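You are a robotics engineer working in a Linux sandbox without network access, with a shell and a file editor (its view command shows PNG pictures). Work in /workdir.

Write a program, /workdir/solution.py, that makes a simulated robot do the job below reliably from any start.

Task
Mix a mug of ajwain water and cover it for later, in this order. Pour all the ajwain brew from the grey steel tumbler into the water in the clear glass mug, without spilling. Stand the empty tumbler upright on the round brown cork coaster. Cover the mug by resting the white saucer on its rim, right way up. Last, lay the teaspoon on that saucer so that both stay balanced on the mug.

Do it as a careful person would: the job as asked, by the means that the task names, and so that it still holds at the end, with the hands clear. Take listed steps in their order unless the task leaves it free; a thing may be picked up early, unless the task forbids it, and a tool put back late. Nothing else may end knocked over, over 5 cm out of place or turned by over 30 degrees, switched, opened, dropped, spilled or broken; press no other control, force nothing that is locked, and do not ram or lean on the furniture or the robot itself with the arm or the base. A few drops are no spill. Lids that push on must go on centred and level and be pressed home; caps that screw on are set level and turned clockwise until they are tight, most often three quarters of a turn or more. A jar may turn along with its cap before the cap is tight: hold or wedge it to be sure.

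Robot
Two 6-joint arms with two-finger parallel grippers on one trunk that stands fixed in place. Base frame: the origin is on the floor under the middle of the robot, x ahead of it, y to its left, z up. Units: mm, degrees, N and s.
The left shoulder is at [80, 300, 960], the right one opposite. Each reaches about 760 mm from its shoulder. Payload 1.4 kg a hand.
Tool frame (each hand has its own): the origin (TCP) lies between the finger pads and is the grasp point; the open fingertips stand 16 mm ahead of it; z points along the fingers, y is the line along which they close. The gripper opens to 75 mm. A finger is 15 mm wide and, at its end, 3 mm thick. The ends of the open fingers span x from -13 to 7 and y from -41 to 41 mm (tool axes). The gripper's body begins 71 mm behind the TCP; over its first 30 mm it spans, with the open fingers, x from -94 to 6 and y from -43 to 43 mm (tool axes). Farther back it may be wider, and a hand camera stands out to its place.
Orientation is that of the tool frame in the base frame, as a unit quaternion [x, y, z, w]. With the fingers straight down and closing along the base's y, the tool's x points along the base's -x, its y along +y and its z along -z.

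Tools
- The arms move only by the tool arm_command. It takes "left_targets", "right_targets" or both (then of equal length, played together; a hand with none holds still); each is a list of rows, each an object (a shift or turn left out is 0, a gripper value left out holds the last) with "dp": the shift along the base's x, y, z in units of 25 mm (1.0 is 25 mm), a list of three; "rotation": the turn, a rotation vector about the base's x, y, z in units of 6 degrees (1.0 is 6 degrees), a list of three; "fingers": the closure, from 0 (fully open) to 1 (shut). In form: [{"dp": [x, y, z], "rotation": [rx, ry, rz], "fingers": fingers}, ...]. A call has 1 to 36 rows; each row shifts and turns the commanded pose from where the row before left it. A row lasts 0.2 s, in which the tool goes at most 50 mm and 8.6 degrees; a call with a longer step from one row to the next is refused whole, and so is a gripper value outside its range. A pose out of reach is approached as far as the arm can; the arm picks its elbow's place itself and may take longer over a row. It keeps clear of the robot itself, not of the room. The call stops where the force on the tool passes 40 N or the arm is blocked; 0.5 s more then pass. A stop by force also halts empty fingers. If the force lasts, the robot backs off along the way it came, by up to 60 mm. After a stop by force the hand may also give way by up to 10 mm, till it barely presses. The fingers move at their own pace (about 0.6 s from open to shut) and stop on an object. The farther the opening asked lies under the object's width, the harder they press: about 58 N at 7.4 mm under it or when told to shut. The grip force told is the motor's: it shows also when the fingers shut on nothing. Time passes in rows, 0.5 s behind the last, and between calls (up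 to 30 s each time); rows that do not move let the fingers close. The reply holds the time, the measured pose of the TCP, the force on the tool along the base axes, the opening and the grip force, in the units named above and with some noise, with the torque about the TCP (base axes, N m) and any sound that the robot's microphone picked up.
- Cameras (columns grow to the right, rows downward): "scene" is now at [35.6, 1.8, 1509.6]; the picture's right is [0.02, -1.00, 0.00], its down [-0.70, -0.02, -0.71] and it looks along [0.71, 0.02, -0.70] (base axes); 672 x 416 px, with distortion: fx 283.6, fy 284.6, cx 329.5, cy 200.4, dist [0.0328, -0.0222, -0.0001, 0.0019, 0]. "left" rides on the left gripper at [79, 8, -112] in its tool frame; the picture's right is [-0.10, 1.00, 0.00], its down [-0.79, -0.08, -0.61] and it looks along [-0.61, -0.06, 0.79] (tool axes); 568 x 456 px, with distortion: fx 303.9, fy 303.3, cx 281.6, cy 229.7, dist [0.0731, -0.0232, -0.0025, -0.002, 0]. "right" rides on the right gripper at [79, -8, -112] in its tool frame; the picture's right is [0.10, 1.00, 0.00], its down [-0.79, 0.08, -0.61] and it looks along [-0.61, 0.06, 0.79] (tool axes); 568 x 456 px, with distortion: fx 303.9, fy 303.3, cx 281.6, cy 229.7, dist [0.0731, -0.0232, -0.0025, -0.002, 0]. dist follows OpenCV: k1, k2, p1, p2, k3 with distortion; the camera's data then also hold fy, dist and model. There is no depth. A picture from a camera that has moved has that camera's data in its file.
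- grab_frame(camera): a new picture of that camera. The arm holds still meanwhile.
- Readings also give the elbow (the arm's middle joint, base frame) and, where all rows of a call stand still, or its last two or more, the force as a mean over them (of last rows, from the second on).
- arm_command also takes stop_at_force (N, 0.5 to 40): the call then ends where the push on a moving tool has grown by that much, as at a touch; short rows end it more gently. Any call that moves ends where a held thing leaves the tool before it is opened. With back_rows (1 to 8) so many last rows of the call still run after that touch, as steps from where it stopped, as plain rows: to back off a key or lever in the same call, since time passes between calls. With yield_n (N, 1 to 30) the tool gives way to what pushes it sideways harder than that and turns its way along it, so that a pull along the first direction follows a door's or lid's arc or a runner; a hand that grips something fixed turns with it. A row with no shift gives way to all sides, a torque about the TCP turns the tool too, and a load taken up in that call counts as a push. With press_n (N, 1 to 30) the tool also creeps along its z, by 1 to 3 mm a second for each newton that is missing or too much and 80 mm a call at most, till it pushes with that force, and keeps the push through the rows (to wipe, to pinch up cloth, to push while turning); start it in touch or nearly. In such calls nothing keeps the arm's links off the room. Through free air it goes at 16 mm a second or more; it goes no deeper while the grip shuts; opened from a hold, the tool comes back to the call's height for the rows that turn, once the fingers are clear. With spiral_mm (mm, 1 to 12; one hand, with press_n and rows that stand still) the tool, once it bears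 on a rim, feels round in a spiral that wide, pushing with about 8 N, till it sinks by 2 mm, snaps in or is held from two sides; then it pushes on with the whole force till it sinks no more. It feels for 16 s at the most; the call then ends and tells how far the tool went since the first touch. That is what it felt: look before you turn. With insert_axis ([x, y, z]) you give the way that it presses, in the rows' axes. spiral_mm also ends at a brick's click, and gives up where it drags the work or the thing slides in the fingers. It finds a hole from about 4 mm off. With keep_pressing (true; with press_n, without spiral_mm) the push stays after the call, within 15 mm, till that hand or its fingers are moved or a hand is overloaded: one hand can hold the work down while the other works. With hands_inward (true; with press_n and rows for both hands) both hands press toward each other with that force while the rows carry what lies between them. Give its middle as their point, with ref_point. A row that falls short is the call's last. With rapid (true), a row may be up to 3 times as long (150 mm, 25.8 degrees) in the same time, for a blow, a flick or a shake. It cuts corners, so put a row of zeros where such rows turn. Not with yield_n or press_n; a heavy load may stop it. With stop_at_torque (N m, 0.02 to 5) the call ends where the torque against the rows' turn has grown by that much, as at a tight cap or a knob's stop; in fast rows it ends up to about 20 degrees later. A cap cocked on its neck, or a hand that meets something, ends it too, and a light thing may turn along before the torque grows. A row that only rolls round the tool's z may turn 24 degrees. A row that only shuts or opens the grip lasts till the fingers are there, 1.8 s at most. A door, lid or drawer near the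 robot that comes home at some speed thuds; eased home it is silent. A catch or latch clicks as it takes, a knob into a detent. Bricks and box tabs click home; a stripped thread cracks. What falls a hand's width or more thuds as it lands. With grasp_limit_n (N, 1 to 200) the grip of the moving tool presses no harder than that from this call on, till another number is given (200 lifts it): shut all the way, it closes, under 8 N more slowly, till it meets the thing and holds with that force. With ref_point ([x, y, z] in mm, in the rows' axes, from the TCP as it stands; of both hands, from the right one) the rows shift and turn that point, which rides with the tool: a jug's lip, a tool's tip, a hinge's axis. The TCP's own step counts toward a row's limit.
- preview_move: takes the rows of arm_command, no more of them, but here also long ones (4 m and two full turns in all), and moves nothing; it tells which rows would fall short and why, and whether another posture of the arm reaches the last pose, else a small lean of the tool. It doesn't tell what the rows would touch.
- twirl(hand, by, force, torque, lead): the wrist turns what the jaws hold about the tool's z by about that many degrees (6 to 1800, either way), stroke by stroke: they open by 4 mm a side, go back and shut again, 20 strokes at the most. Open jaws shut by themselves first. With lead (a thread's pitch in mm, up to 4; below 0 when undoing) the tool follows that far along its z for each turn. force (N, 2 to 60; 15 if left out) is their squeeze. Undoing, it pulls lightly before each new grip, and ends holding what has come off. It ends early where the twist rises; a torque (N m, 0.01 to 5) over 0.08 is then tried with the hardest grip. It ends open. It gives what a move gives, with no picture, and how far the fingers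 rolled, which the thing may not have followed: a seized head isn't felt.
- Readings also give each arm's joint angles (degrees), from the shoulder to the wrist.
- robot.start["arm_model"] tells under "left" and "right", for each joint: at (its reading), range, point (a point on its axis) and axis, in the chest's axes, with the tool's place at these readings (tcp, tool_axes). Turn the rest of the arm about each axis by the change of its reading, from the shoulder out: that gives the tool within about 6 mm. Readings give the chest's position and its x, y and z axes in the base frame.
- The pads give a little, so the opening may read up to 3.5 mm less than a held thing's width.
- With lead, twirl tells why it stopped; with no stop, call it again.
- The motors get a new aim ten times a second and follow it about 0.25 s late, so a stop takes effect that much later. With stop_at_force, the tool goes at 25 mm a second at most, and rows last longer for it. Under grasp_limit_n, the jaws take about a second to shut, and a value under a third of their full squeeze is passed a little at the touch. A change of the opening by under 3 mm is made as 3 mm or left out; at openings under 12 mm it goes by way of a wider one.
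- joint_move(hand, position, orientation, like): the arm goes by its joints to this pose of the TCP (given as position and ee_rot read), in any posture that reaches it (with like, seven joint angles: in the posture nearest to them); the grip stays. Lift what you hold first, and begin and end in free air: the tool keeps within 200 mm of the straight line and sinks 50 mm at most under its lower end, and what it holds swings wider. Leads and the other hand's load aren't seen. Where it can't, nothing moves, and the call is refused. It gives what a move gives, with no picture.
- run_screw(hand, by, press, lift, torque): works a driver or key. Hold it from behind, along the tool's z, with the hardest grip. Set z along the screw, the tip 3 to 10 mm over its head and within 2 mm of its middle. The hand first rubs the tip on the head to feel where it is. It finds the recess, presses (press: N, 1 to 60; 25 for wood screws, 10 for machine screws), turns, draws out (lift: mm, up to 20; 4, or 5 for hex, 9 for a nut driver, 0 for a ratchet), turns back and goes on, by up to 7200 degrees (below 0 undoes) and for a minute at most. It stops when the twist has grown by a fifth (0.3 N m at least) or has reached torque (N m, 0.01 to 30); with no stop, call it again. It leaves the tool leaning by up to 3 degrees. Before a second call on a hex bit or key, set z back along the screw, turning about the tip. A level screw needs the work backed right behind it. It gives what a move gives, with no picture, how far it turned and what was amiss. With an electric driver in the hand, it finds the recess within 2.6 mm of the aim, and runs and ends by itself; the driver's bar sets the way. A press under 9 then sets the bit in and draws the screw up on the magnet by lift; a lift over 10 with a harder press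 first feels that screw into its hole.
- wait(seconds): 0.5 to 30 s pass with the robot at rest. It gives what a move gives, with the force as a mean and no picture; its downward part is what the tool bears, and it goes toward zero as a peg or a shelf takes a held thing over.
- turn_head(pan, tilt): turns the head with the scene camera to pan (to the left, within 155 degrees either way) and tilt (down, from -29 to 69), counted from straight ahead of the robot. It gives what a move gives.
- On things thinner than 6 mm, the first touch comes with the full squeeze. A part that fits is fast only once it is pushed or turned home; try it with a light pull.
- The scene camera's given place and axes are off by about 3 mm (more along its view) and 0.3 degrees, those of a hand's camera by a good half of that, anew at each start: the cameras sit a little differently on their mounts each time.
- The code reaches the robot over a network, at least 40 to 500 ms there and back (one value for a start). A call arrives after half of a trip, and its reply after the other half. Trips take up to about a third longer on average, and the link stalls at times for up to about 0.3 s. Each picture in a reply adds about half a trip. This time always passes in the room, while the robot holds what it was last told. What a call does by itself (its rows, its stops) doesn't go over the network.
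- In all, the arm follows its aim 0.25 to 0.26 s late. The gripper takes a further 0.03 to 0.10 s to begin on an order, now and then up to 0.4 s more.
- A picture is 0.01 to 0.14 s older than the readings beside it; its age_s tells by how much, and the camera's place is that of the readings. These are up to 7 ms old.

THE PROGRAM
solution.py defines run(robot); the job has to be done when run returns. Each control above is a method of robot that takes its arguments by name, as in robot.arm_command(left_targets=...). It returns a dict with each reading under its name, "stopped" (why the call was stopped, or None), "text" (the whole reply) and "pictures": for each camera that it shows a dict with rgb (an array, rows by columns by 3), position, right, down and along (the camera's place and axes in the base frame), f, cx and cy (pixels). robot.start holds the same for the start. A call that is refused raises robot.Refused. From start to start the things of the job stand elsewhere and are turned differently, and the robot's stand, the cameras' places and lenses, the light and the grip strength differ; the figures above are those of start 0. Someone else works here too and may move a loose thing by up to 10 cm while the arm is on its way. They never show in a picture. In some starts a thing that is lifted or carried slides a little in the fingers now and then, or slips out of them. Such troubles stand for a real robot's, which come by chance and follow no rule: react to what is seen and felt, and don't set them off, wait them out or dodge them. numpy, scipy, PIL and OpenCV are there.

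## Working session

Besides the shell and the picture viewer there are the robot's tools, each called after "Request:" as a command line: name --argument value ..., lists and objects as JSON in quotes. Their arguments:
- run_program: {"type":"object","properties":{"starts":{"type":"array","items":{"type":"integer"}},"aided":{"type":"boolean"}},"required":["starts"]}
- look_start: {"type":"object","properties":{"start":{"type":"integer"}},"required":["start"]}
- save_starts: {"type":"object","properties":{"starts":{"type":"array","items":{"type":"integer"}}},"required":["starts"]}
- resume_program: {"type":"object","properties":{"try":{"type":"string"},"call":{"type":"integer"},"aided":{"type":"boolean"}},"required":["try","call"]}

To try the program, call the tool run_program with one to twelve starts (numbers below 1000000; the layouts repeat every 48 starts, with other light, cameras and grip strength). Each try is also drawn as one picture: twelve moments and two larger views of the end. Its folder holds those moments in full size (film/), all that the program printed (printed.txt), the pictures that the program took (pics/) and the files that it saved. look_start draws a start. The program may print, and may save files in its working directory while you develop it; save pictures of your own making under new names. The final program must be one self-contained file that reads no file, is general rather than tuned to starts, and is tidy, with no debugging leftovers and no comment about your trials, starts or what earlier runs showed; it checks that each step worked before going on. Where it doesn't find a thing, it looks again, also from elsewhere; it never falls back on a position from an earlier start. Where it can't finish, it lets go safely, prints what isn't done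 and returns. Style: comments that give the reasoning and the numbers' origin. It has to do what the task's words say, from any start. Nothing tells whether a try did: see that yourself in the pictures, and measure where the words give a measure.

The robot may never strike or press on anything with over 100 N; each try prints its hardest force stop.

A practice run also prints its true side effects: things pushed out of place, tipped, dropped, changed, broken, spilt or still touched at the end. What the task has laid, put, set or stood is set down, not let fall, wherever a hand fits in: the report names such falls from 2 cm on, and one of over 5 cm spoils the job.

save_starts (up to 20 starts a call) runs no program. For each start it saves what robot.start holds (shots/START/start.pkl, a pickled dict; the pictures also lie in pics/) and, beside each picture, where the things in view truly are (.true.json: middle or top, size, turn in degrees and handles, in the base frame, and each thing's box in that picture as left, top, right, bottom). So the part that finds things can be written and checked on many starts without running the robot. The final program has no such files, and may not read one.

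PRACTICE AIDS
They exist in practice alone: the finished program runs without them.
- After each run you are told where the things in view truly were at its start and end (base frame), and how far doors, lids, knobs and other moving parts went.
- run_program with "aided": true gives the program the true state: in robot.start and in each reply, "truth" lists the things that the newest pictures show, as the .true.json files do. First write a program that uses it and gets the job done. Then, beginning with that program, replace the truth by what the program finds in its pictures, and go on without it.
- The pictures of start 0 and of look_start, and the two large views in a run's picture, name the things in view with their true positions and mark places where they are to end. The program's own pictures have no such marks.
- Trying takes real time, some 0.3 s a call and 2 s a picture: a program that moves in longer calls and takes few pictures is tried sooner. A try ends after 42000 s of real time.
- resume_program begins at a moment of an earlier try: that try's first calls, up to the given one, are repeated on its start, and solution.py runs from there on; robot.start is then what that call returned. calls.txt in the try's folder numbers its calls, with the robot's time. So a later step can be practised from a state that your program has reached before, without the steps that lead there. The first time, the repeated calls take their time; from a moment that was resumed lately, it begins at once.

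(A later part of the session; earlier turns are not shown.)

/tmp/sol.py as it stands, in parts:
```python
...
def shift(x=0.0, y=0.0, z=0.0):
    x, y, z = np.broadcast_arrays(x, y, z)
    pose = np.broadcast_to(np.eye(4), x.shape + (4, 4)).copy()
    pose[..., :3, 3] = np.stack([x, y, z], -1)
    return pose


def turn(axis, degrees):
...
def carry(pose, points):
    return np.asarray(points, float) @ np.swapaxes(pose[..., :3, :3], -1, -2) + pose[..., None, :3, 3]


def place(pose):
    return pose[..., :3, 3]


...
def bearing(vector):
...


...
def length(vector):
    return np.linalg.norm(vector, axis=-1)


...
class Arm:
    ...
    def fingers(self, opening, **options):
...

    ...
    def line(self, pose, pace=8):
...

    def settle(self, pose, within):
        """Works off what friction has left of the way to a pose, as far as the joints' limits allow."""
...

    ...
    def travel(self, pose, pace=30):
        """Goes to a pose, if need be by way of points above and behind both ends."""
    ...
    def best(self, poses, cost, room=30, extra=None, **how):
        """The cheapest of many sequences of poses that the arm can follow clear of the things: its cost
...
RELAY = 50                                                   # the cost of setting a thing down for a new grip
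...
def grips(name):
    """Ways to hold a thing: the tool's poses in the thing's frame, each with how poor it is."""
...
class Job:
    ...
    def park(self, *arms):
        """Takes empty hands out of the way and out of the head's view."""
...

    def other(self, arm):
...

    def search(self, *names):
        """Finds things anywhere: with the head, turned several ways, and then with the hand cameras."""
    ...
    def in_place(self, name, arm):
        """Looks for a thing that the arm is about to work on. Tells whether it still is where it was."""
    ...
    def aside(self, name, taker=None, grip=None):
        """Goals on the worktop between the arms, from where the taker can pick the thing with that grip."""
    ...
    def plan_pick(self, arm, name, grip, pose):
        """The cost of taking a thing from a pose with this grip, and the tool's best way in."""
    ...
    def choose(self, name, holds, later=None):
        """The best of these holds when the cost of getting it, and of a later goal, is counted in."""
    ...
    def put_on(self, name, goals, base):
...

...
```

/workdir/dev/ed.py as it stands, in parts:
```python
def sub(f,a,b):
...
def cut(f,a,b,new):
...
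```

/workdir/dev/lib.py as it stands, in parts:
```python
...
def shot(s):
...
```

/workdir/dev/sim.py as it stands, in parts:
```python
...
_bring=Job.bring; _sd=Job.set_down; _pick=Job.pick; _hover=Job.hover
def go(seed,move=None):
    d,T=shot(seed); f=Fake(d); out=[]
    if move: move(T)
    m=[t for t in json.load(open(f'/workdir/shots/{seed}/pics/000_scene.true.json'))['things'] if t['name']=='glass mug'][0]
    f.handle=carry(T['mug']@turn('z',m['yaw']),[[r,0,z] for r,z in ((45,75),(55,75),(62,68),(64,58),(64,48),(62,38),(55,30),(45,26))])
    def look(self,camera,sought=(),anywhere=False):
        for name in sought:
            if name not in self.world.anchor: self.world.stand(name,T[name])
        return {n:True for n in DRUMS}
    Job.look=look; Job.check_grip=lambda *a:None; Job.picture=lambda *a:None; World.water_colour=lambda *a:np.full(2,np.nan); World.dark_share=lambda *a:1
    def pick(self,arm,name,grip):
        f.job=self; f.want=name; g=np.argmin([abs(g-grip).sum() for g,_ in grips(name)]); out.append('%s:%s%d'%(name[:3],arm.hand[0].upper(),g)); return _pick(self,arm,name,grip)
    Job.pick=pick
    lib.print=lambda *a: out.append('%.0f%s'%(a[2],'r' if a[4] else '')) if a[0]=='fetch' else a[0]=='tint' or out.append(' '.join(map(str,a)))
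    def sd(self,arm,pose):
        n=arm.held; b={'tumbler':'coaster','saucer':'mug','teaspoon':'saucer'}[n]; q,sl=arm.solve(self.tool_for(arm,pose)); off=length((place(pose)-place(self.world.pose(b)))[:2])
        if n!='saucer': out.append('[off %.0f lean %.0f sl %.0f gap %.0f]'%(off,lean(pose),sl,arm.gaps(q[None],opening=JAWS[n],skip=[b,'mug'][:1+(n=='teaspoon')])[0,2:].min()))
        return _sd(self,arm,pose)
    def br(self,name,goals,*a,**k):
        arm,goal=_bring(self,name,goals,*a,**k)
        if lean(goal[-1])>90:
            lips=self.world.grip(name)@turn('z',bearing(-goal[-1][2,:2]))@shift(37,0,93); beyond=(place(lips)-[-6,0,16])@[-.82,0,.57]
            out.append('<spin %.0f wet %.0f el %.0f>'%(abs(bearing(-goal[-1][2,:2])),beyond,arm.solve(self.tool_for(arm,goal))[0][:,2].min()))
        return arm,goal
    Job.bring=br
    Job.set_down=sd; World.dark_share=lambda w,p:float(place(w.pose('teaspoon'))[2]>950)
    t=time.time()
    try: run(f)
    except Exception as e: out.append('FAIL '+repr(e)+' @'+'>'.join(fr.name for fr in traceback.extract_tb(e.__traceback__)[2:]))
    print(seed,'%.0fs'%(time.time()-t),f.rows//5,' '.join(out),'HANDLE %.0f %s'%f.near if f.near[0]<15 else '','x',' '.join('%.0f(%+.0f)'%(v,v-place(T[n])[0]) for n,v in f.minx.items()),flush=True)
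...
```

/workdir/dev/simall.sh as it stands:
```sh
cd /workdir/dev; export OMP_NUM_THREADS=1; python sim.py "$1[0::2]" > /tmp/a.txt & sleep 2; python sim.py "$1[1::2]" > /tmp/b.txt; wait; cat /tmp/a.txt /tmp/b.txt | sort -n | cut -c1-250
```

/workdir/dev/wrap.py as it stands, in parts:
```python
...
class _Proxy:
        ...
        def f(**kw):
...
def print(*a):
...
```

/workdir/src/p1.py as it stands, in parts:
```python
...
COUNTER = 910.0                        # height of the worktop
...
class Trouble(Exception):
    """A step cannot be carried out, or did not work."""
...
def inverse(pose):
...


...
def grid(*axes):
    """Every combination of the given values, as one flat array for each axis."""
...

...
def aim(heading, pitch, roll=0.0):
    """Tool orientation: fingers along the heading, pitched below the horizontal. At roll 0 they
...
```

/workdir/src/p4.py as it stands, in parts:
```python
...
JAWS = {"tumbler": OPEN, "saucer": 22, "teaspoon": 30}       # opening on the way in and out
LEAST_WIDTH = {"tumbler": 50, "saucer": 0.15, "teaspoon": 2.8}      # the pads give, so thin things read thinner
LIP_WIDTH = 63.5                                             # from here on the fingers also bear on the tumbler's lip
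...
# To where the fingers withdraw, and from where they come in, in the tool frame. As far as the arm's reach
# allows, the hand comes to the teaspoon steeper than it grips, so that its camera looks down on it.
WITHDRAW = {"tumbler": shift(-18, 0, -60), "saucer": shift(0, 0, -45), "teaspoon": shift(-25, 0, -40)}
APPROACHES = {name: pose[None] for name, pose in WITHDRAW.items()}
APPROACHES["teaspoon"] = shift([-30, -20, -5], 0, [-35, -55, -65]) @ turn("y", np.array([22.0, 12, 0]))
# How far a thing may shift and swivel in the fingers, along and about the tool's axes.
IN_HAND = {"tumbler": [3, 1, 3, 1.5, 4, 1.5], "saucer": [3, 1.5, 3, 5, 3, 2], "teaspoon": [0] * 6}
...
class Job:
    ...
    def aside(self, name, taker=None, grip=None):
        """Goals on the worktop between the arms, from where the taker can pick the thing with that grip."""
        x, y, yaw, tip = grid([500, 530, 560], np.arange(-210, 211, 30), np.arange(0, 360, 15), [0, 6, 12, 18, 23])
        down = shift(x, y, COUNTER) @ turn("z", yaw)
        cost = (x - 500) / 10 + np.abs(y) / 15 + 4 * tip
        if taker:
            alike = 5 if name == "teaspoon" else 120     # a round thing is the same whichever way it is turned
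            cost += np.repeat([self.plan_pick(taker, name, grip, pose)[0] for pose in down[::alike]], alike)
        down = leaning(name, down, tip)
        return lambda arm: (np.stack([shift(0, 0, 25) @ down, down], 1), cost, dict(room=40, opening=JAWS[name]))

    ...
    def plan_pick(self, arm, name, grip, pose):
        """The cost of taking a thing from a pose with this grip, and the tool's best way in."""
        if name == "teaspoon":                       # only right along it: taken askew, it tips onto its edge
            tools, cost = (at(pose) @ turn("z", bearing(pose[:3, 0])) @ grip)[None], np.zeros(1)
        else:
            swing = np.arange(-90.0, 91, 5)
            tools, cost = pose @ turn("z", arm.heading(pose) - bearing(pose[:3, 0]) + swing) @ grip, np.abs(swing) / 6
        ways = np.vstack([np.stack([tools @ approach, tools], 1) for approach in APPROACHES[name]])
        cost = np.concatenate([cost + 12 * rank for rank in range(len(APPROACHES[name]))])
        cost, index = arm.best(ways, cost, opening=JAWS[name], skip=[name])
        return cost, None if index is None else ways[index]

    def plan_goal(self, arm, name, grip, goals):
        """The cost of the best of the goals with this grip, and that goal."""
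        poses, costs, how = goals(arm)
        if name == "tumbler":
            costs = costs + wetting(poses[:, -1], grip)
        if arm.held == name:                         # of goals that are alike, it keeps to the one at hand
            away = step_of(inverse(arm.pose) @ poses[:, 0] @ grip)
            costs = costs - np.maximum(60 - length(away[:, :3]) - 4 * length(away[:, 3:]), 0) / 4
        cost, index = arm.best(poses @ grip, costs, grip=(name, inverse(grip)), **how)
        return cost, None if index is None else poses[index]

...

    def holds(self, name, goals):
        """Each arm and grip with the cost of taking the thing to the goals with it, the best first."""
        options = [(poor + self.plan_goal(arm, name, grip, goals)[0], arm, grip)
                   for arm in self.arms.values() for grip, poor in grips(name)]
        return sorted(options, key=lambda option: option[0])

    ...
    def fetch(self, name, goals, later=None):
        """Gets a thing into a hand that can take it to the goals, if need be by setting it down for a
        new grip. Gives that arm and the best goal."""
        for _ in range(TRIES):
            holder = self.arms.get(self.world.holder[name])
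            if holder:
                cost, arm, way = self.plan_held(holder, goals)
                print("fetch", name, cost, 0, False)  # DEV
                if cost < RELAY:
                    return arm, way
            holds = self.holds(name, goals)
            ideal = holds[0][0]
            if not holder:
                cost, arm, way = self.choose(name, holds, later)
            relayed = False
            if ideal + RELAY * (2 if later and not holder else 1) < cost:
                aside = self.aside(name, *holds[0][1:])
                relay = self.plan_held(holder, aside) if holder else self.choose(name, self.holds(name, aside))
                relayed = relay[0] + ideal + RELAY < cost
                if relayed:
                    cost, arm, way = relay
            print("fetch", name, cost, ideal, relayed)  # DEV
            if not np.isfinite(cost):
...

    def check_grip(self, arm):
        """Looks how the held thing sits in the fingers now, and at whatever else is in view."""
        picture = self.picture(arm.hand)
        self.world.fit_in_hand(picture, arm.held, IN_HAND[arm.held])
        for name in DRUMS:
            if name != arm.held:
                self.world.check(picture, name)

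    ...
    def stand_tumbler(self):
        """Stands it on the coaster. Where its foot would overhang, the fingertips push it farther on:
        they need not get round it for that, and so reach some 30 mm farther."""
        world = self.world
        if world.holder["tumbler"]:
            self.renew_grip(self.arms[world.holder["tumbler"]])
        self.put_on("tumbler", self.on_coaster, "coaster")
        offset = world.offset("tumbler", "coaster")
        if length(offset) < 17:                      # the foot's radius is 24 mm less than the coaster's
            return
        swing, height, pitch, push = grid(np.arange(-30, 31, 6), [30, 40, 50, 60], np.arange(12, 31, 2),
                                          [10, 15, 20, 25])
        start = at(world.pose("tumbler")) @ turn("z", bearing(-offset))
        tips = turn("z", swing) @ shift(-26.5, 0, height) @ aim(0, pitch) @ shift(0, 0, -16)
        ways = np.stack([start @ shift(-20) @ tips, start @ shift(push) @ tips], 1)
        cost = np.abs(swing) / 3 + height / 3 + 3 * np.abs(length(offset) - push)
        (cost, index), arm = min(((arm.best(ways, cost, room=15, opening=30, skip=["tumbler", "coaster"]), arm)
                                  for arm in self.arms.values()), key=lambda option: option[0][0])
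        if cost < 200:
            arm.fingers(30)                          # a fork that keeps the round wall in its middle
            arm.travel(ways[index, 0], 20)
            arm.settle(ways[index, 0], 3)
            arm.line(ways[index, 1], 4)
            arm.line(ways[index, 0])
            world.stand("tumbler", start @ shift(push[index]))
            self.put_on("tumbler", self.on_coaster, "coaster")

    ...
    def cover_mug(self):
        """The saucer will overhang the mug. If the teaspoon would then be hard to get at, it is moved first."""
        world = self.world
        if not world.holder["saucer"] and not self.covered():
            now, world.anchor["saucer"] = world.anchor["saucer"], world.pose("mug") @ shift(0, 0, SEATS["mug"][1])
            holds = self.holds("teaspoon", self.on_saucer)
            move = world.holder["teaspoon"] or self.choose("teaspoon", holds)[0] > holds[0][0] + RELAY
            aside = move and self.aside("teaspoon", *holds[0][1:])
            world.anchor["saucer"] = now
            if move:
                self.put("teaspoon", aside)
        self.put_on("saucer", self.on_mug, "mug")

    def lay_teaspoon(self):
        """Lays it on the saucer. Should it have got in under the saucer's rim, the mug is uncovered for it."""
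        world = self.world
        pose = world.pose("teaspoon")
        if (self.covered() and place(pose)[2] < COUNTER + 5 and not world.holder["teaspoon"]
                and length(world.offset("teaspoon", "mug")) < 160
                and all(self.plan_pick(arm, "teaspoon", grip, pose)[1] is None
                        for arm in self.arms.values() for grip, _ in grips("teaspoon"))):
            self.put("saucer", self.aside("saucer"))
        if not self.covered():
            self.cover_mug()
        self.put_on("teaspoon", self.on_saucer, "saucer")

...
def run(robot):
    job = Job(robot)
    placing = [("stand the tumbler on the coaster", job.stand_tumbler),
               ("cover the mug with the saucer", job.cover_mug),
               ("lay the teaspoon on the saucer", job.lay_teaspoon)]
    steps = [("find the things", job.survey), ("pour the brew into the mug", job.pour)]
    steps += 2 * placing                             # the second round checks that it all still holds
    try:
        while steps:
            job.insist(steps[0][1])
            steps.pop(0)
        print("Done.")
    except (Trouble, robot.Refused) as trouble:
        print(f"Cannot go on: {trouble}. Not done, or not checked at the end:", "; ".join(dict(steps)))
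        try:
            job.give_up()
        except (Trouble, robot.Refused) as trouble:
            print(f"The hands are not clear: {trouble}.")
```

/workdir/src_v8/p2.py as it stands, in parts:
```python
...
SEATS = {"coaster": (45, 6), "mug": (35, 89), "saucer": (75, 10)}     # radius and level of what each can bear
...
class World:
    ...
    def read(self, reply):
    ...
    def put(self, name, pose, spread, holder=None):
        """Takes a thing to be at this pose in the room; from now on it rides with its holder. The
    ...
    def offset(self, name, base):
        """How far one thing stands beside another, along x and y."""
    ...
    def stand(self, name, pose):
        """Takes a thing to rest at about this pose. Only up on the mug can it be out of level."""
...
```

```bash
cd /workdir/dev; cat ed.py; python - <<'E'
from ed import *
sub(4,'''# allows, the hand comes to the teaspoon steeper than it grips, so that its camera looks down on it.
''','''# allows, the hand comes to the teaspoon steeper than it grips, so that its camera looks down on it. Where
# the teaspoon lies across the arm, the wrist may not bend that far: then the hand comes in from the side.
''')
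sub(4,'''APPROACHES["teaspoon"] = shift([-30, -20, -5], 0, [-35, -55, -65]) @ turn("y", np.array([22.0, 12, 0]))
''','''APPROACHES["teaspoon"] = (turn("x", np.array([0.0, 0, 0, 18, -18]))
                          @ shift([-30, -20, -5, -20, -20], 0, [-35, -55, -65, -55, -55])
                          @ turn("y", np.array([22.0, 12, 0, 12, 12])))
''')
sub(4,'''cost + 12 * rank for rank''','''cost + 12 * min(rank, 2) for rank''')
E
cat > sim2.py <<'E'
from sim import *
rng=np.random.default_rng(int(sys.argv[1]))
for s in eval(sys.argv[2]):
    def move(T):
        for _ in range(200):
            a=rng.uniform(-80,80); d=rng.uniform(40,100)*np.array([np.cos(np.radians(a)),np.sin(np.radians(a))])
            P=shift(d[0],d[1],0)@T['teaspoon']@turn('z',rng.uniform(-15,15)); pts=carry(P,[[x,0,0] for x in range(-72,73,12)])
            if all(length((pts-place(T[n]))[:,:2]).min()>r+20 for n,r in (('mug',60),('saucer',78),('tumbler',37),('coaster',50))): break
        else: P=T['teaspoon']
        T['teaspoon']=P; print('(%.0f %.0f %.0f)'%(*place(P)[:2],bearing(P[:3,0])),end=' ')
    go(s,move)
E
export OMP_NUM_THREADS=1; (python sim2.py 1 "[1,7,9,11,14,21,22,23,24,28,32,40]" > /tmp/a.txt & python sim2.py 2 "[7,9,14,22,24,28,32,40,33,10,25,6]" > /tmp/b.txt; wait); cat /tmp/a.txt /tmp/b.txt | sed 's/tum:.*sau:/ ... sau:/' | cut -c1-200
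```

```text
def sub(f,a,b):
    f='/workdir/src/p%d.py'%f; s=open(f).read(); assert s.count(a)==1,(f,a,s.count(a)); open(f,'w').write(s.replace(a,b))
def cut(f,a,b,new):
    f='/workdir/src/p%d.py'%f; s=open(f).read(); assert s.count(a)==1,(f,a,s.count(a)); i=s.index(a); j=s.index(b,i) if b else len(s); open(f,'w').write(s[:i]+new+s[j:])
(488 -24 118) 1 26s 225 46  ... sau:R0 1 38 tea:L21 28 [off 0 lean 14 sl 10 gap 52] Done.  x 442(-133) 614(-86) 471(-17)
(545 -305 47) 7 13s 206 14  ... sau:R0 1 36 tea:R6 22 [off 10 lean 0 sl 12 gap 96] Done.  x 490(+4) 677(-25) 548(+3)
(523 -192 70) 9 16s 227 27  ... sau:R0 1 14 tea:R12 9 [off 10 lean 4 sl 13 gap 100] Done.  x 456(-32) 612(-92) 479(-44)
(502 133 -48) 11 13s 228 10  ... sau:R1 1 17 tea:L12 15 [off 0 lean 0 sl 14 gap 100] Done.  x 420(-208) 571(-19) 462(-40)
(523 -279 -119) 14 25s 254 61  ... sau:R0 1 25 tea:R21 16 [off 0 lean 8 sl 19 gap 95] Done.  x 498(+3) 586(-47) 526(+3)
(496 70 -64) 21 29s 140 9 tum:L0 8 <spin 68 wet 29 el 57> 1 [off 0 lean 0 sl 46 gap 55] inf Trouble: neither arm can take the teaspoon to its place. Cannot go on: 1 attempts have failed. Not done, or 
(604 -34 -83) 22 19s 150 259 tum:R2 168 168 <spin 88 wet 15 el 21> 2 [off 0 lean 0 sl 23 gap 61] inf Trouble: neither arm can take the teaspoon to its place. Cannot go on: 1 attempts have failed. Not 
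(479 -39 83) 23 21s 267 26  ... sau:R0 1 16 tea:R21 6 [off 2 lean 4 sl 55 gap 100] Done.  x 383(-79) 463(-17) 571(-134)
(575 111 79) 24 35s 219 2r tum:L0 inf 2r [off 409 lean 0 sl 61 gap 43] 306 tum:R2 167 167 <spin 88 wet 15 el 22> inf 2r [off 409 lean 0 sl 52 gap 55] 124 tum:L1 94 94 [off 12 lean 10 sl 6 gap 69] inf 
(549 94 -104) 28 33s 149 11 tum:L0 9 <spin 68 wet 29 el 30> 2 [off 0 lean 0 sl 16 gap 57] inf Trouble: neither arm can take the teaspoon to its place. Cannot go on: 1 attempts have failed. Not done, o
(547 -272 99) 32 24s 265 59  ... sau:R1 1 35 tea:R21 27 [off 10 lean 14 sl 15 gap 79] Done.  x 468(+4) 502(-45) 645(-40)
(523 -91 -81) 40 63s 246 58  ... sau:R0 1 56 tea:R21 8 [off 0 lean 4 sl 28 gap 71] Done. HANDLE 15 tumbler x 430(-30) 586(-58) 483(-41)
(552 -392 55) 7 13s 207 14  ... sau:R0 1 59 tea:R12 35 [off 10 lean 4 sl 11 gap 97] Done.  x 490(+4) 677(-25) 507(-44)
(534 -178 76) 9 14s 230 27  ... sau:R0 1 15 tea:R12 9 [off 10 lean 4 sl 13 gap 100] Done.  x 456(-32) 612(-92) 432(-101)
(531 -251 -131) 14 27s 256 61  ... sau:R0 1 24 tea:R21 16 [off 0 lean 8 sl 19 gap 95] Done.  x 498(+3) 587(-46) 534(+3)
(631 -109 -71) 22 17s 150 259 tum:R2 168 168 <spin 88 wet 15 el 21> 2 [off 0 lean 0 sl 23 gap 100] inf Trouble: neither arm can take the teaspoon to its place. Cannot go on: 1 attempts have failed. No
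(637 37 79) 24 34s 218 0r tum:L0 inf 0r [off 391 lean 0 sl 58 gap 83] 306 tum:R2 167 167 <spin 88 wet 15 el 22> inf 0r [off 391 lean 0 sl 64 gap 83] 124 tum:L1 94 94 [off 12 lean 10 sl 6 gap 100] inf 
(534 76 -103) 28 30s 149 11 tum:L0 9 <spin 68 wet 29 el 30> 2 [off 0 lean 0 sl 16 gap 77] inf Trouble: neither arm can take the teaspoon to its place. Cannot go on: 1 attempts have failed. Not done, o
(546 -247 99) 32 17s 148 59 tum:L0 59 59 <spin 78 wet 23 el 20> 1 [off 0 lean 0 sl 29 gap 63] inf Trouble: neither arm can take the teaspoon to its place. Cannot go on: 1 attempts have failed. Not don
(544 -142 -92) 40 67s 242 58  ... sau:R0 1 37 tea:R15 9 [off 0 lean 4 sl 19 gap 71] Done. HANDLE 15 tumbler x 430(-30) 586(-58) 504(-40)
(469 -196 88) 33 19s 250 85  ... sau:R1 1 67 tea:L21 45 [off 8 lean 14 sl 7 gap 99] Done.  x 489(+5) 473(+3) 646(+4)
(480 -86 -87) 10 25s 140 10 tum:L0 10 <spin 68 wet 29 el 31> 0 [off 0 lean 0 sl 67 gap 76] inf Trouble: neither arm can take the teaspoon to its place. Cannot go on: 1 attempts have failed. Not done, 
(430 -162 103) 25 50s 319 60  ... sau:R0 1 11 tea:R15 6 [off 2 lean 4 sl 63 gap 100] Done.  x 377(-86) 432(+2) 535(-184)
(509 -254 -114) 6 32s 220 67  ... sau:R0 1 18 tea:R21 9 [off 0 lean 4 sl 18 gap 83] Done.  x 564(-52) 679(-5) 489(-20)
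```

```bash
cd /workdir; diff -r src src_v8; cat /tmp/a.txt /tmp/b.txt | wc -l; python - <<'E'
import sys; sys.path.insert(0,'/workdir/dev')
from lib import *
for s in (21,10,28,32,22,24):
    T=shot(s)[1]; print(s,{n:place(p)[:2].round().tolist() for n,p in T.items()})
E
grep -n "def blocks" -A32 src/p1.py src/p2.py | cut -d- -f3- | head -60; grep -n "def gap" -A22 src/p2.py; grep -n "def hull" -A16 src/p*.py | cut -d- -f3-
```

```text
diff -r src/p3.py src_v8/p3.py
104,105c104
<             self.bearing = np.zeros(6)
<             self.sync()
---
>             self.command, self.bearing = read_pose(reply, self.hand), np.zeros(6)
121,122c120
<         swings = 3 * np.abs(np.diff(path, axis=0)).max(1)            # a nearly straight arm folds fast, and overshoots
<         along = np.r_[0, np.cumsum(np.maximum(strides(self.chain.frames(path)[-1]), swings) + 1e-6)]
---
>         along = np.r_[0, np.cumsum(strides(self.chain.frames(path)[-1]) + 1e-6)]
227d224
<         cost += 6 * np.maximum(21 - postures[..., 2].min(1), 0)      # there the elbow's friction can read as 40 N
diff -r src/p4.py src_v8/p4.py
13,14c13
< # allows, the hand comes to the teaspoon steeper than it grips, so that its camera looks down on it. Where
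< # the teaspoon lies across the arm, the wrist may not bend that far: then the hand comes in from the side.
---
> # allows, the hand comes to the teaspoon steeper than it grips, so that its camera looks down on it.
17,19c16
< APPROACHES["teaspoon"] = (turn("x", np.array([0.0, 0, 0, 18, -18]))
<                           @ shift([-30, -20, -5, -20, -20], 0, [-35, -55, -65, -55, -55])
<                           @ turn("y", np.array([22.0, 12, 0, 12, 12])))
---
> APPROACHES["teaspoon"] = shift([-30, -20, -5], 0, [-35, -55, -65]) @ turn("y", np.array([22.0, 12, 0]))
68,75d64
< def wetting(poses, grip):
<     """The cost of brew running over the lower finger, if the tumbler pours in these poses. The stream falls
<     past the finger's whole thickness, so the lip's low point must lie some 25 mm beyond the finger's edge."""
<     lips = inverse(grip) @ turn("z", bearing(-poses[..., 2, :2])) @ shift(37, 0, HEIGHT["tumbler"])
<     beyond = (place(lips) - [-6, 0, 16]) @ [-0.82, 0, 0.57]      # the edge's tip and its normal: see blocks
<     return np.interp(beyond, [5, 21, 27], [180, 20, 0]) * (lean(poses) > 90)
< 
< 
217c206
<             np.arange(-60, 61, 10), [48, 58, 68, 78, 88], [1, -1], [21, 27], [0, 25], [0, 4, 8, 12], [0, 25])
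---
>             np.arange(-60, 61, 10), [50, 65, 78, 88], [1, -1], [21, 27], [0, 25], [0, 4, 8, 12], [0, 25])
229c218
<         cost += np.interp(spin, [48, 65, 78, 88], [9, 2, 0, 20])    # at 90 the lower finger comes closest to the rim
---
>         cost += np.interp(spin, [50, 65, 78, 88], [8, 2, 0, 20])    # at 90 the lower finger comes closest to the rim
292c281
<         cost = np.concatenate([cost + 12 * min(rank, 2) for rank in range(len(APPROACHES[name]))])
---
>         cost = np.concatenate([cost + 12 * rank for rank in range(len(APPROACHES[name]))])
299,300d287
<         if name == "tumbler":
<             costs = costs + wetting(poses[:, -1], grip)
388,392c375,378
<         for _ in range(3):
<             if name == "tumbler" and LEAST_WIDTH[name] < arm.opening < LIP_WIDTH:
<                 arm.fingers(OPEN)                    # too shallow: from such a grip it creeps out
<                 arm.line(shift(*3 * tool[:2, 2]) @ arm.pose)
<                 arm.fingers(0)
---
>         if name == "tumbler" and LEAST_WIDTH[name] < arm.opening < LIP_WIDTH:
>             arm.fingers(OPEN)                        # too shallow: from such a grip it creeps out
>             arm.line(shift(*4.5 * tool[:2, 2]) @ arm.pose)
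>             arm.fingers(0)
533c519
<         if self.pours < (2 if tint < 0.025 else 1):
---
>         if self.pours < (2 if tint < 0.04 else 1):
24
21 {'saucer': [627.0, -94.0], 'coaster': [691.0, 276.0], 'tumbler': [514.0, 425.0], 'mug': [610.0, 133.0], 'teaspoon': [467.0, 104.0]}
10 {'saucer': [547.0, -300.0], 'coaster': [551.0, 88.0], 'tumbler': [526.0, 229.0], 'mug': [570.0, -99.0], 'teaspoon': [417.0, -65.0]}
28 {'saucer': [521.0, -232.0], 'coaster': [745.0, 208.0], 'tumbler': [491.0, 282.0], 'mug': [595.0, -26.0], 'teaspoon': [492.0, 20.0]}
32 {'saucer': [685.0, -287.0], 'coaster': [708.0, 126.0], 'tumbler': [464.0, 48.0], 'mug': [673.0, -21.0], 'teaspoon': [482.0, -216.0]}
22 {'saucer': [690.0, -306.0], 'coaster': [609.0, 133.0], 'tumbler': [471.0, 80.0], 'mug': [748.0, -61.0], 'teaspoon': [555.0, -112.0]}
24 {'saucer': [641.0, -170.0], 'coaster': [816.0, 230.0], 'tumbler': [642.0, 321.0], 'mug': [728.0, -11.0], 'teaspoon': [545.0, 53.0]}
src/p2.py:108:def blocks(opening, side):
    """The hand as six-sided blocks in the tool frame, each given by its corners."""
    def block(*faces):
        return [[x, y, z] for xs, ys, z in faces for x in xs for y in ys]

    parts = [block(((-94, 6), (-50, 50), -62), ((-94, 6), (-50, 50), -101)),                     # body
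             block(((-80, -8), (-36, 36), -101), ((-80, -8), (-36, 36), -200)),                  # wrist
             block(*[((0, x), (8 * side - 13, 8 * side + 13), z) for x, z in ((92, -106), (108, -134))])]   # camera
    for sign in (1, -1):                             # a finger is a wedge that flares at its root
        tip, waist, root = [((x, 7), sign * (opening / 2 + np.array([0, thick])), z)
                            for x, thick, z in ((-6, 3, 16), (-50, 19, -48), (-94, 25, -70))]
        parts += [block(tip, waist), block(waist, root)]
    return np.array(parts, float)


# ---------------------------------------------------------------- where everything is

class World:
    """One Kalman filter over all that is unknown: the errors of both arms and of the scene camera,
    and the pose of each thing. Every picture refines them together, by the outlines that it shows."""

    ARM_MEAN = [0] * 6 + [0.04, 0.15, 0.15, 0.8] + [0, 0, 0, 0, -0.5] + [0] * 6
    # Joint zeros, sag rates, mount shift and tilt (see Chain), then the hand camera's seat.
    ARM_SPREAD = [1, 1.2, 1.8, 3, 2, 3, 0.02, 0.07, 0.15, 0.25, 14, 7, 7, 0.6, 0.6] + [1.7] * 3 + [0.18] * 3
    SCENE_SPREAD = [3, 3, 5, 0.3, 0.3, 0.3]
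    PLAY = [0.5] * 3 + [0.12] * 3                    # what the arm model leaves unexplained in one picture

    def __init__(self, start):
        names = ["scene", "play", *DRUMS]
        self.slots = {"left": np.arange(21), "right": np.arange(21, 42), "blur": np.array([42])}
        self.slots.update({name: 43 + 6 * k + np.arange(6) for k, name in enumerate(names)})
        size = 43 + 6 * len(names)
        self.state, self.cov = np.zeros(size), np.zeros((size, size))
218:    def gap(self, name, points, drums=None):
219-        """How far points are from a thing."""
220-        local = carry(inverse(self.pose(name)), points)
221-        gaps = []
222-        for x, radius, bottom, top in drums or DRUMS[name]:
223-            out = np.hypot(local[..., 0] - x, local[..., 1]) - radius
224-            up = np.maximum(local[..., 2] - top, bottom - local[..., 2])
225-            gaps.append(np.hypot(np.maximum(out, 0), np.maximum(up, 0)) + np.minimum(np.maximum(out, up), 0))
226-        return np.min(gaps, 0)
227-
228-    # ------------------------------------------------------------ pictures
229-
230-    def develop(self, camera, data):
231-        """A picture, with the part of it marked that the arms leave free."""
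232-        picture = Picture(camera, data)
233-        self.reset("play", self.PLAY)
234-        picture.free = np.ones(picture.rgb.shape[:2], np.uint8)
235-        to_camera = inverse(self.eye(picture))
236-        for hand in SIDES:
237-            for corners in carry(to_camera, self.body(hand, self.posture[hand], self.opening[hand])):
238-                if corners[:, 2].min() > 5:
239-                    cv2.fillConvexPoly(picture.free, cv2.convexHull(picture.pixels(corners).astype(np.int32)), 0)
240-        doubt = 13 if camera == "scene" else 3       # a hand's own fingers show just where they are expected
src/p2.py:20:def hull(name):
    """Points that enclose a thing."""
    return np.vstack([arc(radius, z, count=16) + [x, 0, 0] for x, radius, bottom, top in DRUMS[name]
                      for z in np.linspace(bottom, top, 2 + top // 40)])


def walls(radius, low, high, count, x=0.0):
    return np.array([[x, side * radius, z] for side in (1, -1) for z in np.linspace(low, high, count)])


def spoon_bowl(half_length, half_width):
    return arc(1, 8, count=12) * [half_length, half_width, 1] + [50, 0, 0]


def spoon_handle(beside):
    """Both edges of the handle, which narrows and arches up toward the bowl, or lines beside them."""
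    x = np.linspace(-68, 18, 12)
```

```bash
cd /workdir/dev; python - <<'E'
from ed import *
sub(4,'''    def plan_goal(self, arm, name, grip, goals):
''','''    def can_take(self, name):
        """Whether either hand can grip a thing where it lies."""
        return any(self.plan_pick(arm, name, grip, self.world.pose(name))[1] is not None
                   for arm in self.arms.values() for grip, _ in grips(name))

    def plan_goal(self, arm, name, grip, goals):
''')
sub(4,'''                if cost < RELAY:
                    return arm, way
            holds = self.holds(name, goals)
''','''                if cost < RELAY:
                    return arm, way
            elif name == "teaspoon" and not self.can_take(name):
                self.rake()
                continue
            holds = self.holds(name, goals)
''')
sub(4,'''    def check_grip(self, arm):
''','''    def rake(self):
        """A teaspoon that lies crosswise cannot be gripped far out or close before something tall. The
        fingertips then come down beyond its handle and draw it in by 70 mm, sliding on the worktop."""
        along, side, swing, pitch = grid([-50, -35, -20, -5], [90, -90], np.arange(-45, 46, 15), [39, 45, 55, 70])
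        beyond = (16 + 18 * np.abs(np.sin(np.radians(swing)))) / np.cos(np.radians(swing))    # both tips clear it
        stroke = [shift(along) @ turn("z", side + swing) @ shift(beyond - pull, 0, up) @ aim(0, pitch)
                  @ shift(-7, 0, -16) for pull, up in ((0, 30), (0, 0), (70, 0), (70, 30))]
        ways = self.world.pose("teaspoon") @ np.stack(stroke, 1)
        cost = np.abs(along + 5) / 4 + np.abs(swing) / 3 + np.abs(pitch - 55) / 3
        cost[place(ways[:, -1])[:, 0] < 400] = np.inf                # it must stay well on the worktop
        arm, way = self.plan_stroke(ways, cost, ["teaspoon"])
        if way is None:
            raise Trouble("neither hand can get at the teaspoon")
        self.park(self.other(arm))
        arm.fingers(FORK)
        arm.travel(way[0], 20)
        relative = inverse(self.world.pose("teaspoon")) @ way
        if self.in_place("teaspoon", arm):
            for pose in self.world.pose("teaspoon") @ relative:
                arm.line(pose, 6)
                arm.settle(pose, 3)
            self.world.stand("teaspoon", shift(*place(way[-1]) - place(way[0])) @ self.world.pose("teaspoon"))
            self.search("teaspoon")

    def check_grip(self, arm):
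''')
sub(4,'''    def holds(self, name, goals):
''','''    def plan_stroke(self, ways, cost, touched):
        """The arm that is best for one of these strokes of the empty fingertips, and that stroke."""
        (cost, index), arm = min(((arm.best(ways, cost, room=15, opening=FORK, skip=touched), arm)
                                  for arm in self.arms.values()), key=lambda option: option[0][0])
        return arm, ways[index] if cost < 200 else None

    def holds(self, name, goals):
''')
cut(4,'''        (cost, index), arm = min(((arm.best(ways, cost, room=15, opening=30,''','''            self.put_on("tumbler", self.on_coaster, "coaster")

    def covered''','''        arm, way = self.plan_stroke(ways, cost, ["tumbler", "coaster"])
        if way is not None:
            arm.fingers(FORK)
            arm.travel(way[0], 20)
            arm.settle(way[0], 3)
            arm.line(way[1], 4)
            arm.line(way[0])
            world.stand("tumbler", shift(*place(way[1]) - place(way[0])) @ start @ shift(-20))
''')
sub(4,'''LEAST_WIDTH = {''','''FORK = 30                                                    # opening for pushing: two tips keep a thing straight
LEAST_WIDTH = {''')
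sub(4,'''        """The saucer will overhang the mug. If the teaspoon would then be hard to get at, it is moved first."""
        world = self.world
        if not world.holder["saucer"] and not self.covered():
            now, world.anchor["saucer"] = world.anchor["saucer"], world.pose("mug") @ shift(0, 0, SEATS["mug"][1])
            holds = self.holds("teaspoon", self.on_saucer)
            move = world.holder["teaspoon"] or self.choose("teaspoon", holds)[0] > holds[0][0] + RELAY
''','''        """The saucer will overhang the mug. If the teaspoon would then be hard to get at, it is moved first,
        unless it is the saucer in its present place that blocks it."""
        world = self.world
        if not world.holder["saucer"] and not self.covered():
            free_now = self.can_take("teaspoon")
            now, world.anchor["saucer"] = world.anchor["saucer"], world.pose("mug") @ shift(0, 0, SEATS["mug"][1])
            holds = self.holds("teaspoon", self.on_saucer)
            hard = self.choose("teaspoon", holds)[0] > holds[0][0] + RELAY
            move = world.holder["teaspoon"] or hard and (free_now or not self.can_take("teaspoon"))
''')
cut(4,'''        pose = world.pose("teaspoon")
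        if (self.covered() and''','''            self.put("saucer", self.aside("saucer"))''','''        if (self.covered() and place(world.pose("teaspoon"))[2] < COUNTER + 5 and not world.holder["teaspoon"]
                and length(world.offset("teaspoon", "mug")) < 160 and not self.can_take("teaspoon")):
''')
sub(4,'''    steps = [("find the things", job.survey), ("pour the brew into the mug", job.pour)]
    steps += 2 * placing                             # the second round checks that it all still holds
''','''    plan = [("find the things", job.survey), ("pour the brew into the mug", job.pour), *placing]
    steps = plan + placing                           # the second round checks that it all still holds
''')
sub(4,'''        print(f"Cannot go on: {trouble}. Not done, or not checked at the end:", "; ".join(dict(steps)))
''','''        left = "; ".join(step[0] for step in plan if step in steps)
        print(f"Cannot go on: {trouble}. Not done, or not checked at the end: {left}.")
''')
E
grep -n "def stand" -A14 ../src/p2.py; grep -n "def put" -A12 ../src/p2.py; grep -n "def aim" -A6 ../src/p1.py
python - <<'E'
import re
s=open('/workdir/dev/sim.py').read()
s=s.replace("def go(seed,move=None):","_rake=Job.rake\ndef go(seed,move=None):").replace("    Job.pick=pick\n","    Job.pick=pick\n    def rk(self):\n        f.want='teaspoon'; _rake(self); out.append('RAKE>%s'%place(self.world.pose('teaspoon'))[:2].round())\n    Job.rake=rk\n")
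open('/workdir/dev/sim.py','w').write(s)
E
export OMP_NUM_THREADS=1; (python sim2.py 1 "[1,7,9,11,14,21,22,23,24,28,32,40]" > /tmp/a.txt & python sim2.py 2 "[7,9,14,22,24,28,32,40,33,10,25,6]" > /tmp/b.txt; wait); cat /tmp/a.txt /tmp/b.txt | grep -E "RAKE|Trouble|FAIL" | sed -E 's/tum:.*el [0-9]+>/ ... /' | cut -c1-260
```

```text
200:    def stand(self, name, pose):
201-        """Takes a thing to rest at about this pose. Only up on the mug can it be out of level."""
202-        self.put(name, pose, [5, 5, 1, 3, 3, 0] if place(pose)[2] > COUNTER + 20 else [5, 5, 0.3, 0.1, 0.1, 0])
203-
204-    def eye(self, picture, state=None):
205-        if picture.camera == "scene":
206-            return picture.pose @ nudge(self.part("scene", state))
207-        seat = self.seat[picture.camera] @ nudge(self.part(picture.camera, state)[..., 15:])
208-        return self.tool(picture.camera, state) @ seat @ nudge(self.part("play", state))
209-
210-    def body(self, hand, posture, opening):
211-        """Corners of the blocks of a hand and its arm, for one posture or a stack of them."""
212-        chain, error = self.chain[hand], self.part(hand)
213-        frames = chain.frames(posture + chain.bend(posture, error, self.load[hand]))
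214-        links = [[[x, y, z] for x in (0, span) for y in (-33, 33) for z in (-33, 33)] for span in chain.links[1:]]
164:    def put(self, name, pose, spread, holder=None):
165-        """Takes a thing to be at this pose in the room; from now on it rides with its holder. The
166-        spread is along and about the holder's axes, or else its own."""
167-        self.anchor[name] = inverse(self.tool(holder)) @ pose if holder else pose
168-        self.holder[name] = holder
169-        if holder:
170-            self.last_opening = self.opening[holder]
171-        self.reset(name, spread)
172-
173-    def part(self, key, state=None):
174-        return (self.state if state is None else state)[..., self.slots[key]]
175-
176-    def tool(self, hand, state=None):
102:def aim(heading, pitch, roll=0.0):
103-    """Tool orientation: fingers along the heading, pitched below the horizontal. At roll 0 they
104-    close sideways and the hand camera hangs underneath."""
105-    return turn("z", heading) @ turn("y", pitch) @ turn("x", roll) @ turn("y", 90.0)
106-
107-
108-def read_pose(reply, hand):
(496 70 -64) 21 32s 140 9  ...  1 [off 0 lean 0 sl 46 gap 55] inf Trouble: neither arm can take the teaspoon to its place. Cannot go on: 1 attempts have failed. Not done, or not checked at the end: stand the tumbler on the coaster; cover the mug with the sauce
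(604 -34 -83) 22 24s 295 259  ...  2 [off 0 lean 0 sl 23 gap 61] RAKE>[535. -42.] 42 tea:L12 0 [off 360 lean 0 sl 46 gap 62] 2 sau:R1 1 102 tea:R0 64 64 [off 10 lean 12 sl 7 gap 100] Done.  x 475(+4) 503(-101) 694(+4)
(575 111 79) 24 43s 358 2r  ...  inf 2r [off 409 lean 0 sl 52 gap 55] 124 tum:L1 94 94 [off 12 lean 10 sl 6 gap 69] RAKE>[506. 125.] 28 tea:R12 0 [off 221 lean 0 sl 70 gap 100] 2 sau:R1 1 101 tea:R0 64 64 [off 10 lean 12 sl 8 gap 100] Done.  x 484(-158) 503(-7
(549 94 -104) 28 36s 294 11  ...  2 [off 0 lean 0 sl 16 gap 57] RAKE>[481. 111.] 52 tea:R15 23 [off 353 lean 0 sl 40 gap 100] 2 sau:L0 1 19 tea:L15 9 [off 0 lean 4 sl 13 gap 100] Done.  x 432(-59) 484(-65) 523(+2)
(631 -109 -71) 22 24s 295 259  ...  2 [off 0 lean 0 sl 23 gap 100] RAKE>[ 564. -131.] 50 tea:L6 0 [off 360 lean 0 sl 45 gap 62] 2 sau:R1 1 102 tea:R0 64 64 [off 10 lean 12 sl 7 gap 100] Done.  x 475(+4) 503(-128) 694(+4)
(637 37 79) 24 44s 363 0r  ...  inf 0r [off 391 lean 0 sl 64 gap 83] 124 tum:L1 94 94 [off 12 lean 10 sl 6 gap 100] RAKE>[568.  50.] 105 tea:R12 0 [off 221 lean 0 sl 70 gap 100] 2 sau:R1 1 101 tea:R0 64 64 [off 10 lean 12 sl 8 gap 100] Done.  x 504(-138) 503(-
(534 76 -103) 28 34s 294 11  ...  2 [off 0 lean 0 sl 16 gap 77] RAKE>[466.  92.] 39 tea:R15 23 [off 353 lean 0 sl 40 gap 100] 2 sau:L0 1 19 tea:L15 9 [off 0 lean 4 sl 13 gap 100] Done.  x 432(-59) 469(-65) 523(+2)
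(546 -247 99) 32 25s 286 59  ...  1 [off 0 lean 0 sl 29 gap 63] RAKE>[ 477. -259.] 18 tea:R16 1 [off 341 lean 0 sl 50 gap 100] 2 sau:R1 1 35 tea:R21 27 [off 10 lean 14 sl 15 gap 79] Done.  x 468(+4) 480(-66) 645(-40)
(480 -86 -87) 10 26s 140 10  ...  0 [off 0 lean 0 sl 67 gap 76] inf Trouble: neither arm can take the teaspoon to its place. Cannot go on: 1 attempts have failed. Not done, or not checked at the end: stand the tumbler on the coaster; cover the mug with the sau
```

```bash
cd /workdir/dev; cat > c49.py <<'E'
from sim import *
import sim
_f=Job.fetch
def f2(self,name,goals,later=None):
    if name=='teaspoon' and not self.world.holder[name]:
        w=self.world
        sys.stdout.write('picks %s\n'%[(a.hand[0],i,round(c)) for a in self.arms.values() for i,(g,_) in enumerate(grips(name)) if np.isfinite(c:=self.plan_pick(a,name,g,w.pose(name))[0])])
        H=self.holds(name,goals); gi=lambda grip: int(np.argmin([abs(g-grip).sum() for g,_ in grips(name)]))
        sys.stdout.write('holds %s\n'%[(a.hand[0],gi(g),round(c)) for c,a,g in H if np.isfinite(c)])
    return _f(self,name,goals,later)
Job.fetch=f2
for s,p in ((21,(496,70,-64)),(10,(480,-86,-87))):
    go(s,lambda T: T.__setitem__('teaspoon',shift(p[0],p[1],COUNTER)@turn('z',p[2])))
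E
OMP_NUM_THREADS=1 python c49.py | cut -c1-600
```

```text
picks [('l', 0, 1), ('l', 1, 3), ('l', 2, 54), ('l', 6, 9), ('l', 7, 29), ('l', 8, 73), ('l', 12, 38), ('l', 13, 62), ('l', 14, 81), ('l', 18, 53), ('l', 19, 70), ('l', 20, 110)]
holds [('l', 16, 33), ('r', 16, 35), ('r', 15, 35), ('l', 15, 35), ('l', 22, 38), ('r', 22, 39), ('r', 21, 40), ('l', 21, 40), ('l', 10, 43), ('r', 17, 45), ('r', 9, 45), ('l', 9, 45), ('r', 10, 45), ('r', 23, 50), ('l', 23, 53), ('r', 11, 55), ('l', 17, 63), ('l', 3, 70), ('r', 3, 71), ('r', 4, 75), ('r', 5, 80), ('l', 4, 85), ('r', 13, 92), ('r', 12, 92), ('r', 7, 97), ('r', 6, 97), ('r', 19, 103), ('r', 1, 105), ('r', 0, 106), ('r', 18, 108), ('l', 11, 109), ('r', 8, 110), ('r', 14, 112), ('r', 20, 125), ('r', 2, 128), ('l', 5, 194)]
21 42s 140 9 tum:L0 8 <spin 68 wet 29 el 57> 1 [off 0 lean 0 sl 46 gap 55] inf Trouble: neither arm can take the teaspoon to its place. Cannot go on: 1 attempts have failed. Not done, or not checked at the end: stand the tumbler on the coaster; cover the mug with the saucer; lay the teaspoon on the saucer.  x 442(-72)
picks [('l', 0, 75), ('l', 1, 72), ('l', 6, 84), ('l', 7, 126), ('l', 12, 221), ('l', 13, 280), ('l', 18, 308), ('l', 19, 334), ('r', 5, 312)]
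holds [('l', 16, 258), ('l', 15, 260), ('r', 16, 261), ('r', 15, 262), ('l', 22, 263), ('l', 21, 265), ('r', 22, 265), ('r', 21, 267), ('l', 10, 269), ('l', 9, 270), ('r', 10, 271), ('r', 9, 272), ('l', 23, 291), ('l', 17, 294), ('l', 3, 295), ('r', 3, 297), ('l', 4, 315), ('r', 4, 318)]
10 35s 140 10 tum:L0 10 <spin 68 wet 29 el 31> 0 [off 0 lean 0 sl 67 gap 76] inf Trouble: neither arm can take the teaspoon to its place. Cannot go on: 1 attempts have failed. Not done, or not checked at the end: stand the tumbler on the coaster; cover the mug with the saucer; lay the teaspoon on the saucer.  x 379(-147)
```

```bash
cd /workdir/dev; python - <<'E'
from ed import *
sub(4,'''        x, y, yaw, tip = grid([500, 530, 560], np.arange(-210, 211, 30), np.arange(0, 360, 15), [0, 6, 12, 18, 23])
        down = shift(x, y, COUNTER) @ turn("z", yaw)
        cost = (x - 500) / 10 + np.abs(y) / 15 + 4 * tip
''','''        out = [410, 455, 500, 540] if name == "teaspoon" else [500, 530, 560]      # flat grips need more distance
        x, y, yaw, tip = grid(out, np.arange(-210, 211, 30), np.arange(0, 360, 15), [0, 6, 12, 18, 23])
        down = shift(x, y, COUNTER) @ turn("z", yaw)
        cost = np.abs(x - 500) / 10 + np.abs(y) / 15 + 4 * tip
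''')
E
OMP_NUM_THREADS=1 timeout 500 python c49.py | grep -v "^picks\|^holds" | cut -c1-400
```

```text
21 45s 254 9 tum:L0 8 <spin 68 wet 29 el 57> 1 [off 0 lean 0 sl 46 gap 55] 97 tea:L7 58 58 [off 374 lean 0 sl 7 gap 100] 2 sau:R1 1 16 tea:L16 11 [off 0 lean 4 sl 10 gap 100] Done.  x 442(-72) 413(-83) 587(-40)
10 40s 248 10 tum:L0 10 <spin 68 wet 29 el 31> 0 [off 0 lean 0 sl 67 gap 76] 112 tea:L6 16 [off 330 lean 0 sl 43 gap 53] 3 sau:R1 1 15 tea:R16 8 [off 0 lean 4 sl 26 gap 100] Done.  x 379(-147) 396(-84) 542(-5)
```

```bash
cd /workdir/dev; timeout 560 sh simall.sh "[0,5,10,14,19,20,22,24,25,28,32,33,38,40]"
```

```text
0 25s 240 59 tum:R0 9 <spin 68 wet 29 el 27> 301 -4r [off 279 lean 0 sl 64 gap 86] 0 tum:L0 0 [off 0 lean 0 sl 62 gap 100] 4 sau:R0 1 14 tea:R15 11 [off 0 lean 4 sl 9 gap 100] Done.  x 499(+3) 577(-21) 405(+4)
5 19s 207 8 tum:L0 8 <spin 68 wet 29 el 60> 0 [off 0 lean 0 sl 41 gap 65] 2 sau:R0 1 9 tea:R15 7 [off 0 lean 4 sl 34 gap 80] Done.  x 377(-138) 549(-95) 390(+3)
10 14s 217 10 tum:L0 10 <spin 68 wet 29 el 31> 0 [off 0 lean 0 sl 67 gap 81] 3 sau:R1 1 37 tea:L6 22 [off 10 lean 0 sl 11 gap 83] Done.  x 394(-132) 542(-5) 419(+2)
14 31s 255 61 tum:R0 11 <spin 68 wet 29 el 29> 397 0r [off 253 lean 0 sl 58 gap 100] 46 tum:L0 46 [off 4 lean 8 sl 8 gap 84] 8 sau:R0 1 25 tea:R21 16 [off 0 lean 8 sl 19 gap 95] Done.  x 498(+3) 586(-47) 491(+4)
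19 18s 226 159 tum:L0 160 160 <spin 88 wet 18 el 19> 0 [off 0 lean 0 sl 45 gap 100] 2 sau:R1 1 73 tea:R6 59 59 [off 10 lean 12 sl 10 gap 100] Done.  x 539(-9) 652(-28) 469(+3)
20 17s 214 26 tum:L0 26 <spin 78 wet 23 el 30> 0 [off 0 lean 0 sl 64 gap 100] 2 sau:R1 1 9 tea:R15 7 [off 0 lean 4 sl 37 gap 100] Done.  x 440(-18) 568(+4) 406(-64)
22 23s 267 259 tum:R2 168 168 <spin 88 wet 15 el 21> 2 [off 0 lean 0 sl 23 gap 69] 98 tea:L0 0 [off 360 lean 0 sl 44 gap 62] 2 sau:R1 1 102 tea:R0 64 64 [off 10 lean 12 sl 7 gap 100] Done.  x 475(+4) 503(-52) 694(+4)
24 42s 300 7r tum:L0 inf 7r [off 450 lean 0 sl 50 gap 40] 306 tum:R2 167 167 <spin 88 wet 15 el 22> inf 6r [off 450 lean 0 sl 53 gap 43] 124 tum:L1 94 94 [off 12 lean 10 sl 6 gap 100] 2 sau:R1 1 116 tea:R0 64 64 [off 10 lean 12 sl 8 gap 100] Done.  x
25 38s 275 60 tum:R0 8 <spin 58 wet 34 el 43> 868 1r [off 331 lean 0 sl 50 gap 83] 288 tum:R2 198 198 [off 24 lean 10 sl 2 gap 41] 3 sau:R0 1 50 tea:R6 6 [off 0 lean 4 sl 55 gap 100] Done.  x 377(-86) 535(-184) 398(-21)
28 37s 262 11 tum:L0 9 <spin 68 wet 29 el 30> 2 [off 0 lean 0 sl 16 gap 100] 108 tea:R22 9 [off 257 lean 0 sl 69 gap 100] 2 sau:L0 1 10 tea:R15 8 [off 0 lean 4 sl 28 gap 100] Done.  x 415(-76) 413(-79) 523(+2)
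32 20s 225 59 tum:L0 59 59 <spin 78 wet 23 el 20> 1 [off 0 lean 0 sl 29 gap 63] 3 sau:R0 1 53 tea:R15 32 [off 0 lean 14 sl 8 gap 82] Done.  x 468(+4) 644(-41) 485(+3)
33 16s 217 85 tum:L1 55 55 <spin 78 wet 22 el 21> 0 [off 0 lean 0 sl 63 gap 100] 2 sau:R0 1 78 tea:L21 45 [off 8 lean 14 sl 7 gap 99] Done.  x 489(+5) 646(+4) 449(+2)
38 15s 209 11 tum:L0 11 <spin 68 wet 29 el 27> 0 [off 0 lean 0 sl 50 gap 100] 4 sau:R0 1 11 tea:R16 8 [off 0 lean 4 sl 22 gap 100] Done.  x 402(-77) 572(-12) 429(+4)
40 103s 281 58 tum:L0 8 <spin 68 wet 29 el 45> 386 10r [off 292 lean 0 sl 52 gap 82] 199 tum:L2 109 109 [off 0 lean 10 sl 7 gap 9] 68 tea:R21 10 [off 275 lean 0 sl 41 gap 100] 2 sau:R1 1 10 tea:L15 8 [off 0 lean 4 sl 27 gap 76] Done. HANDLE 15 tumble
```

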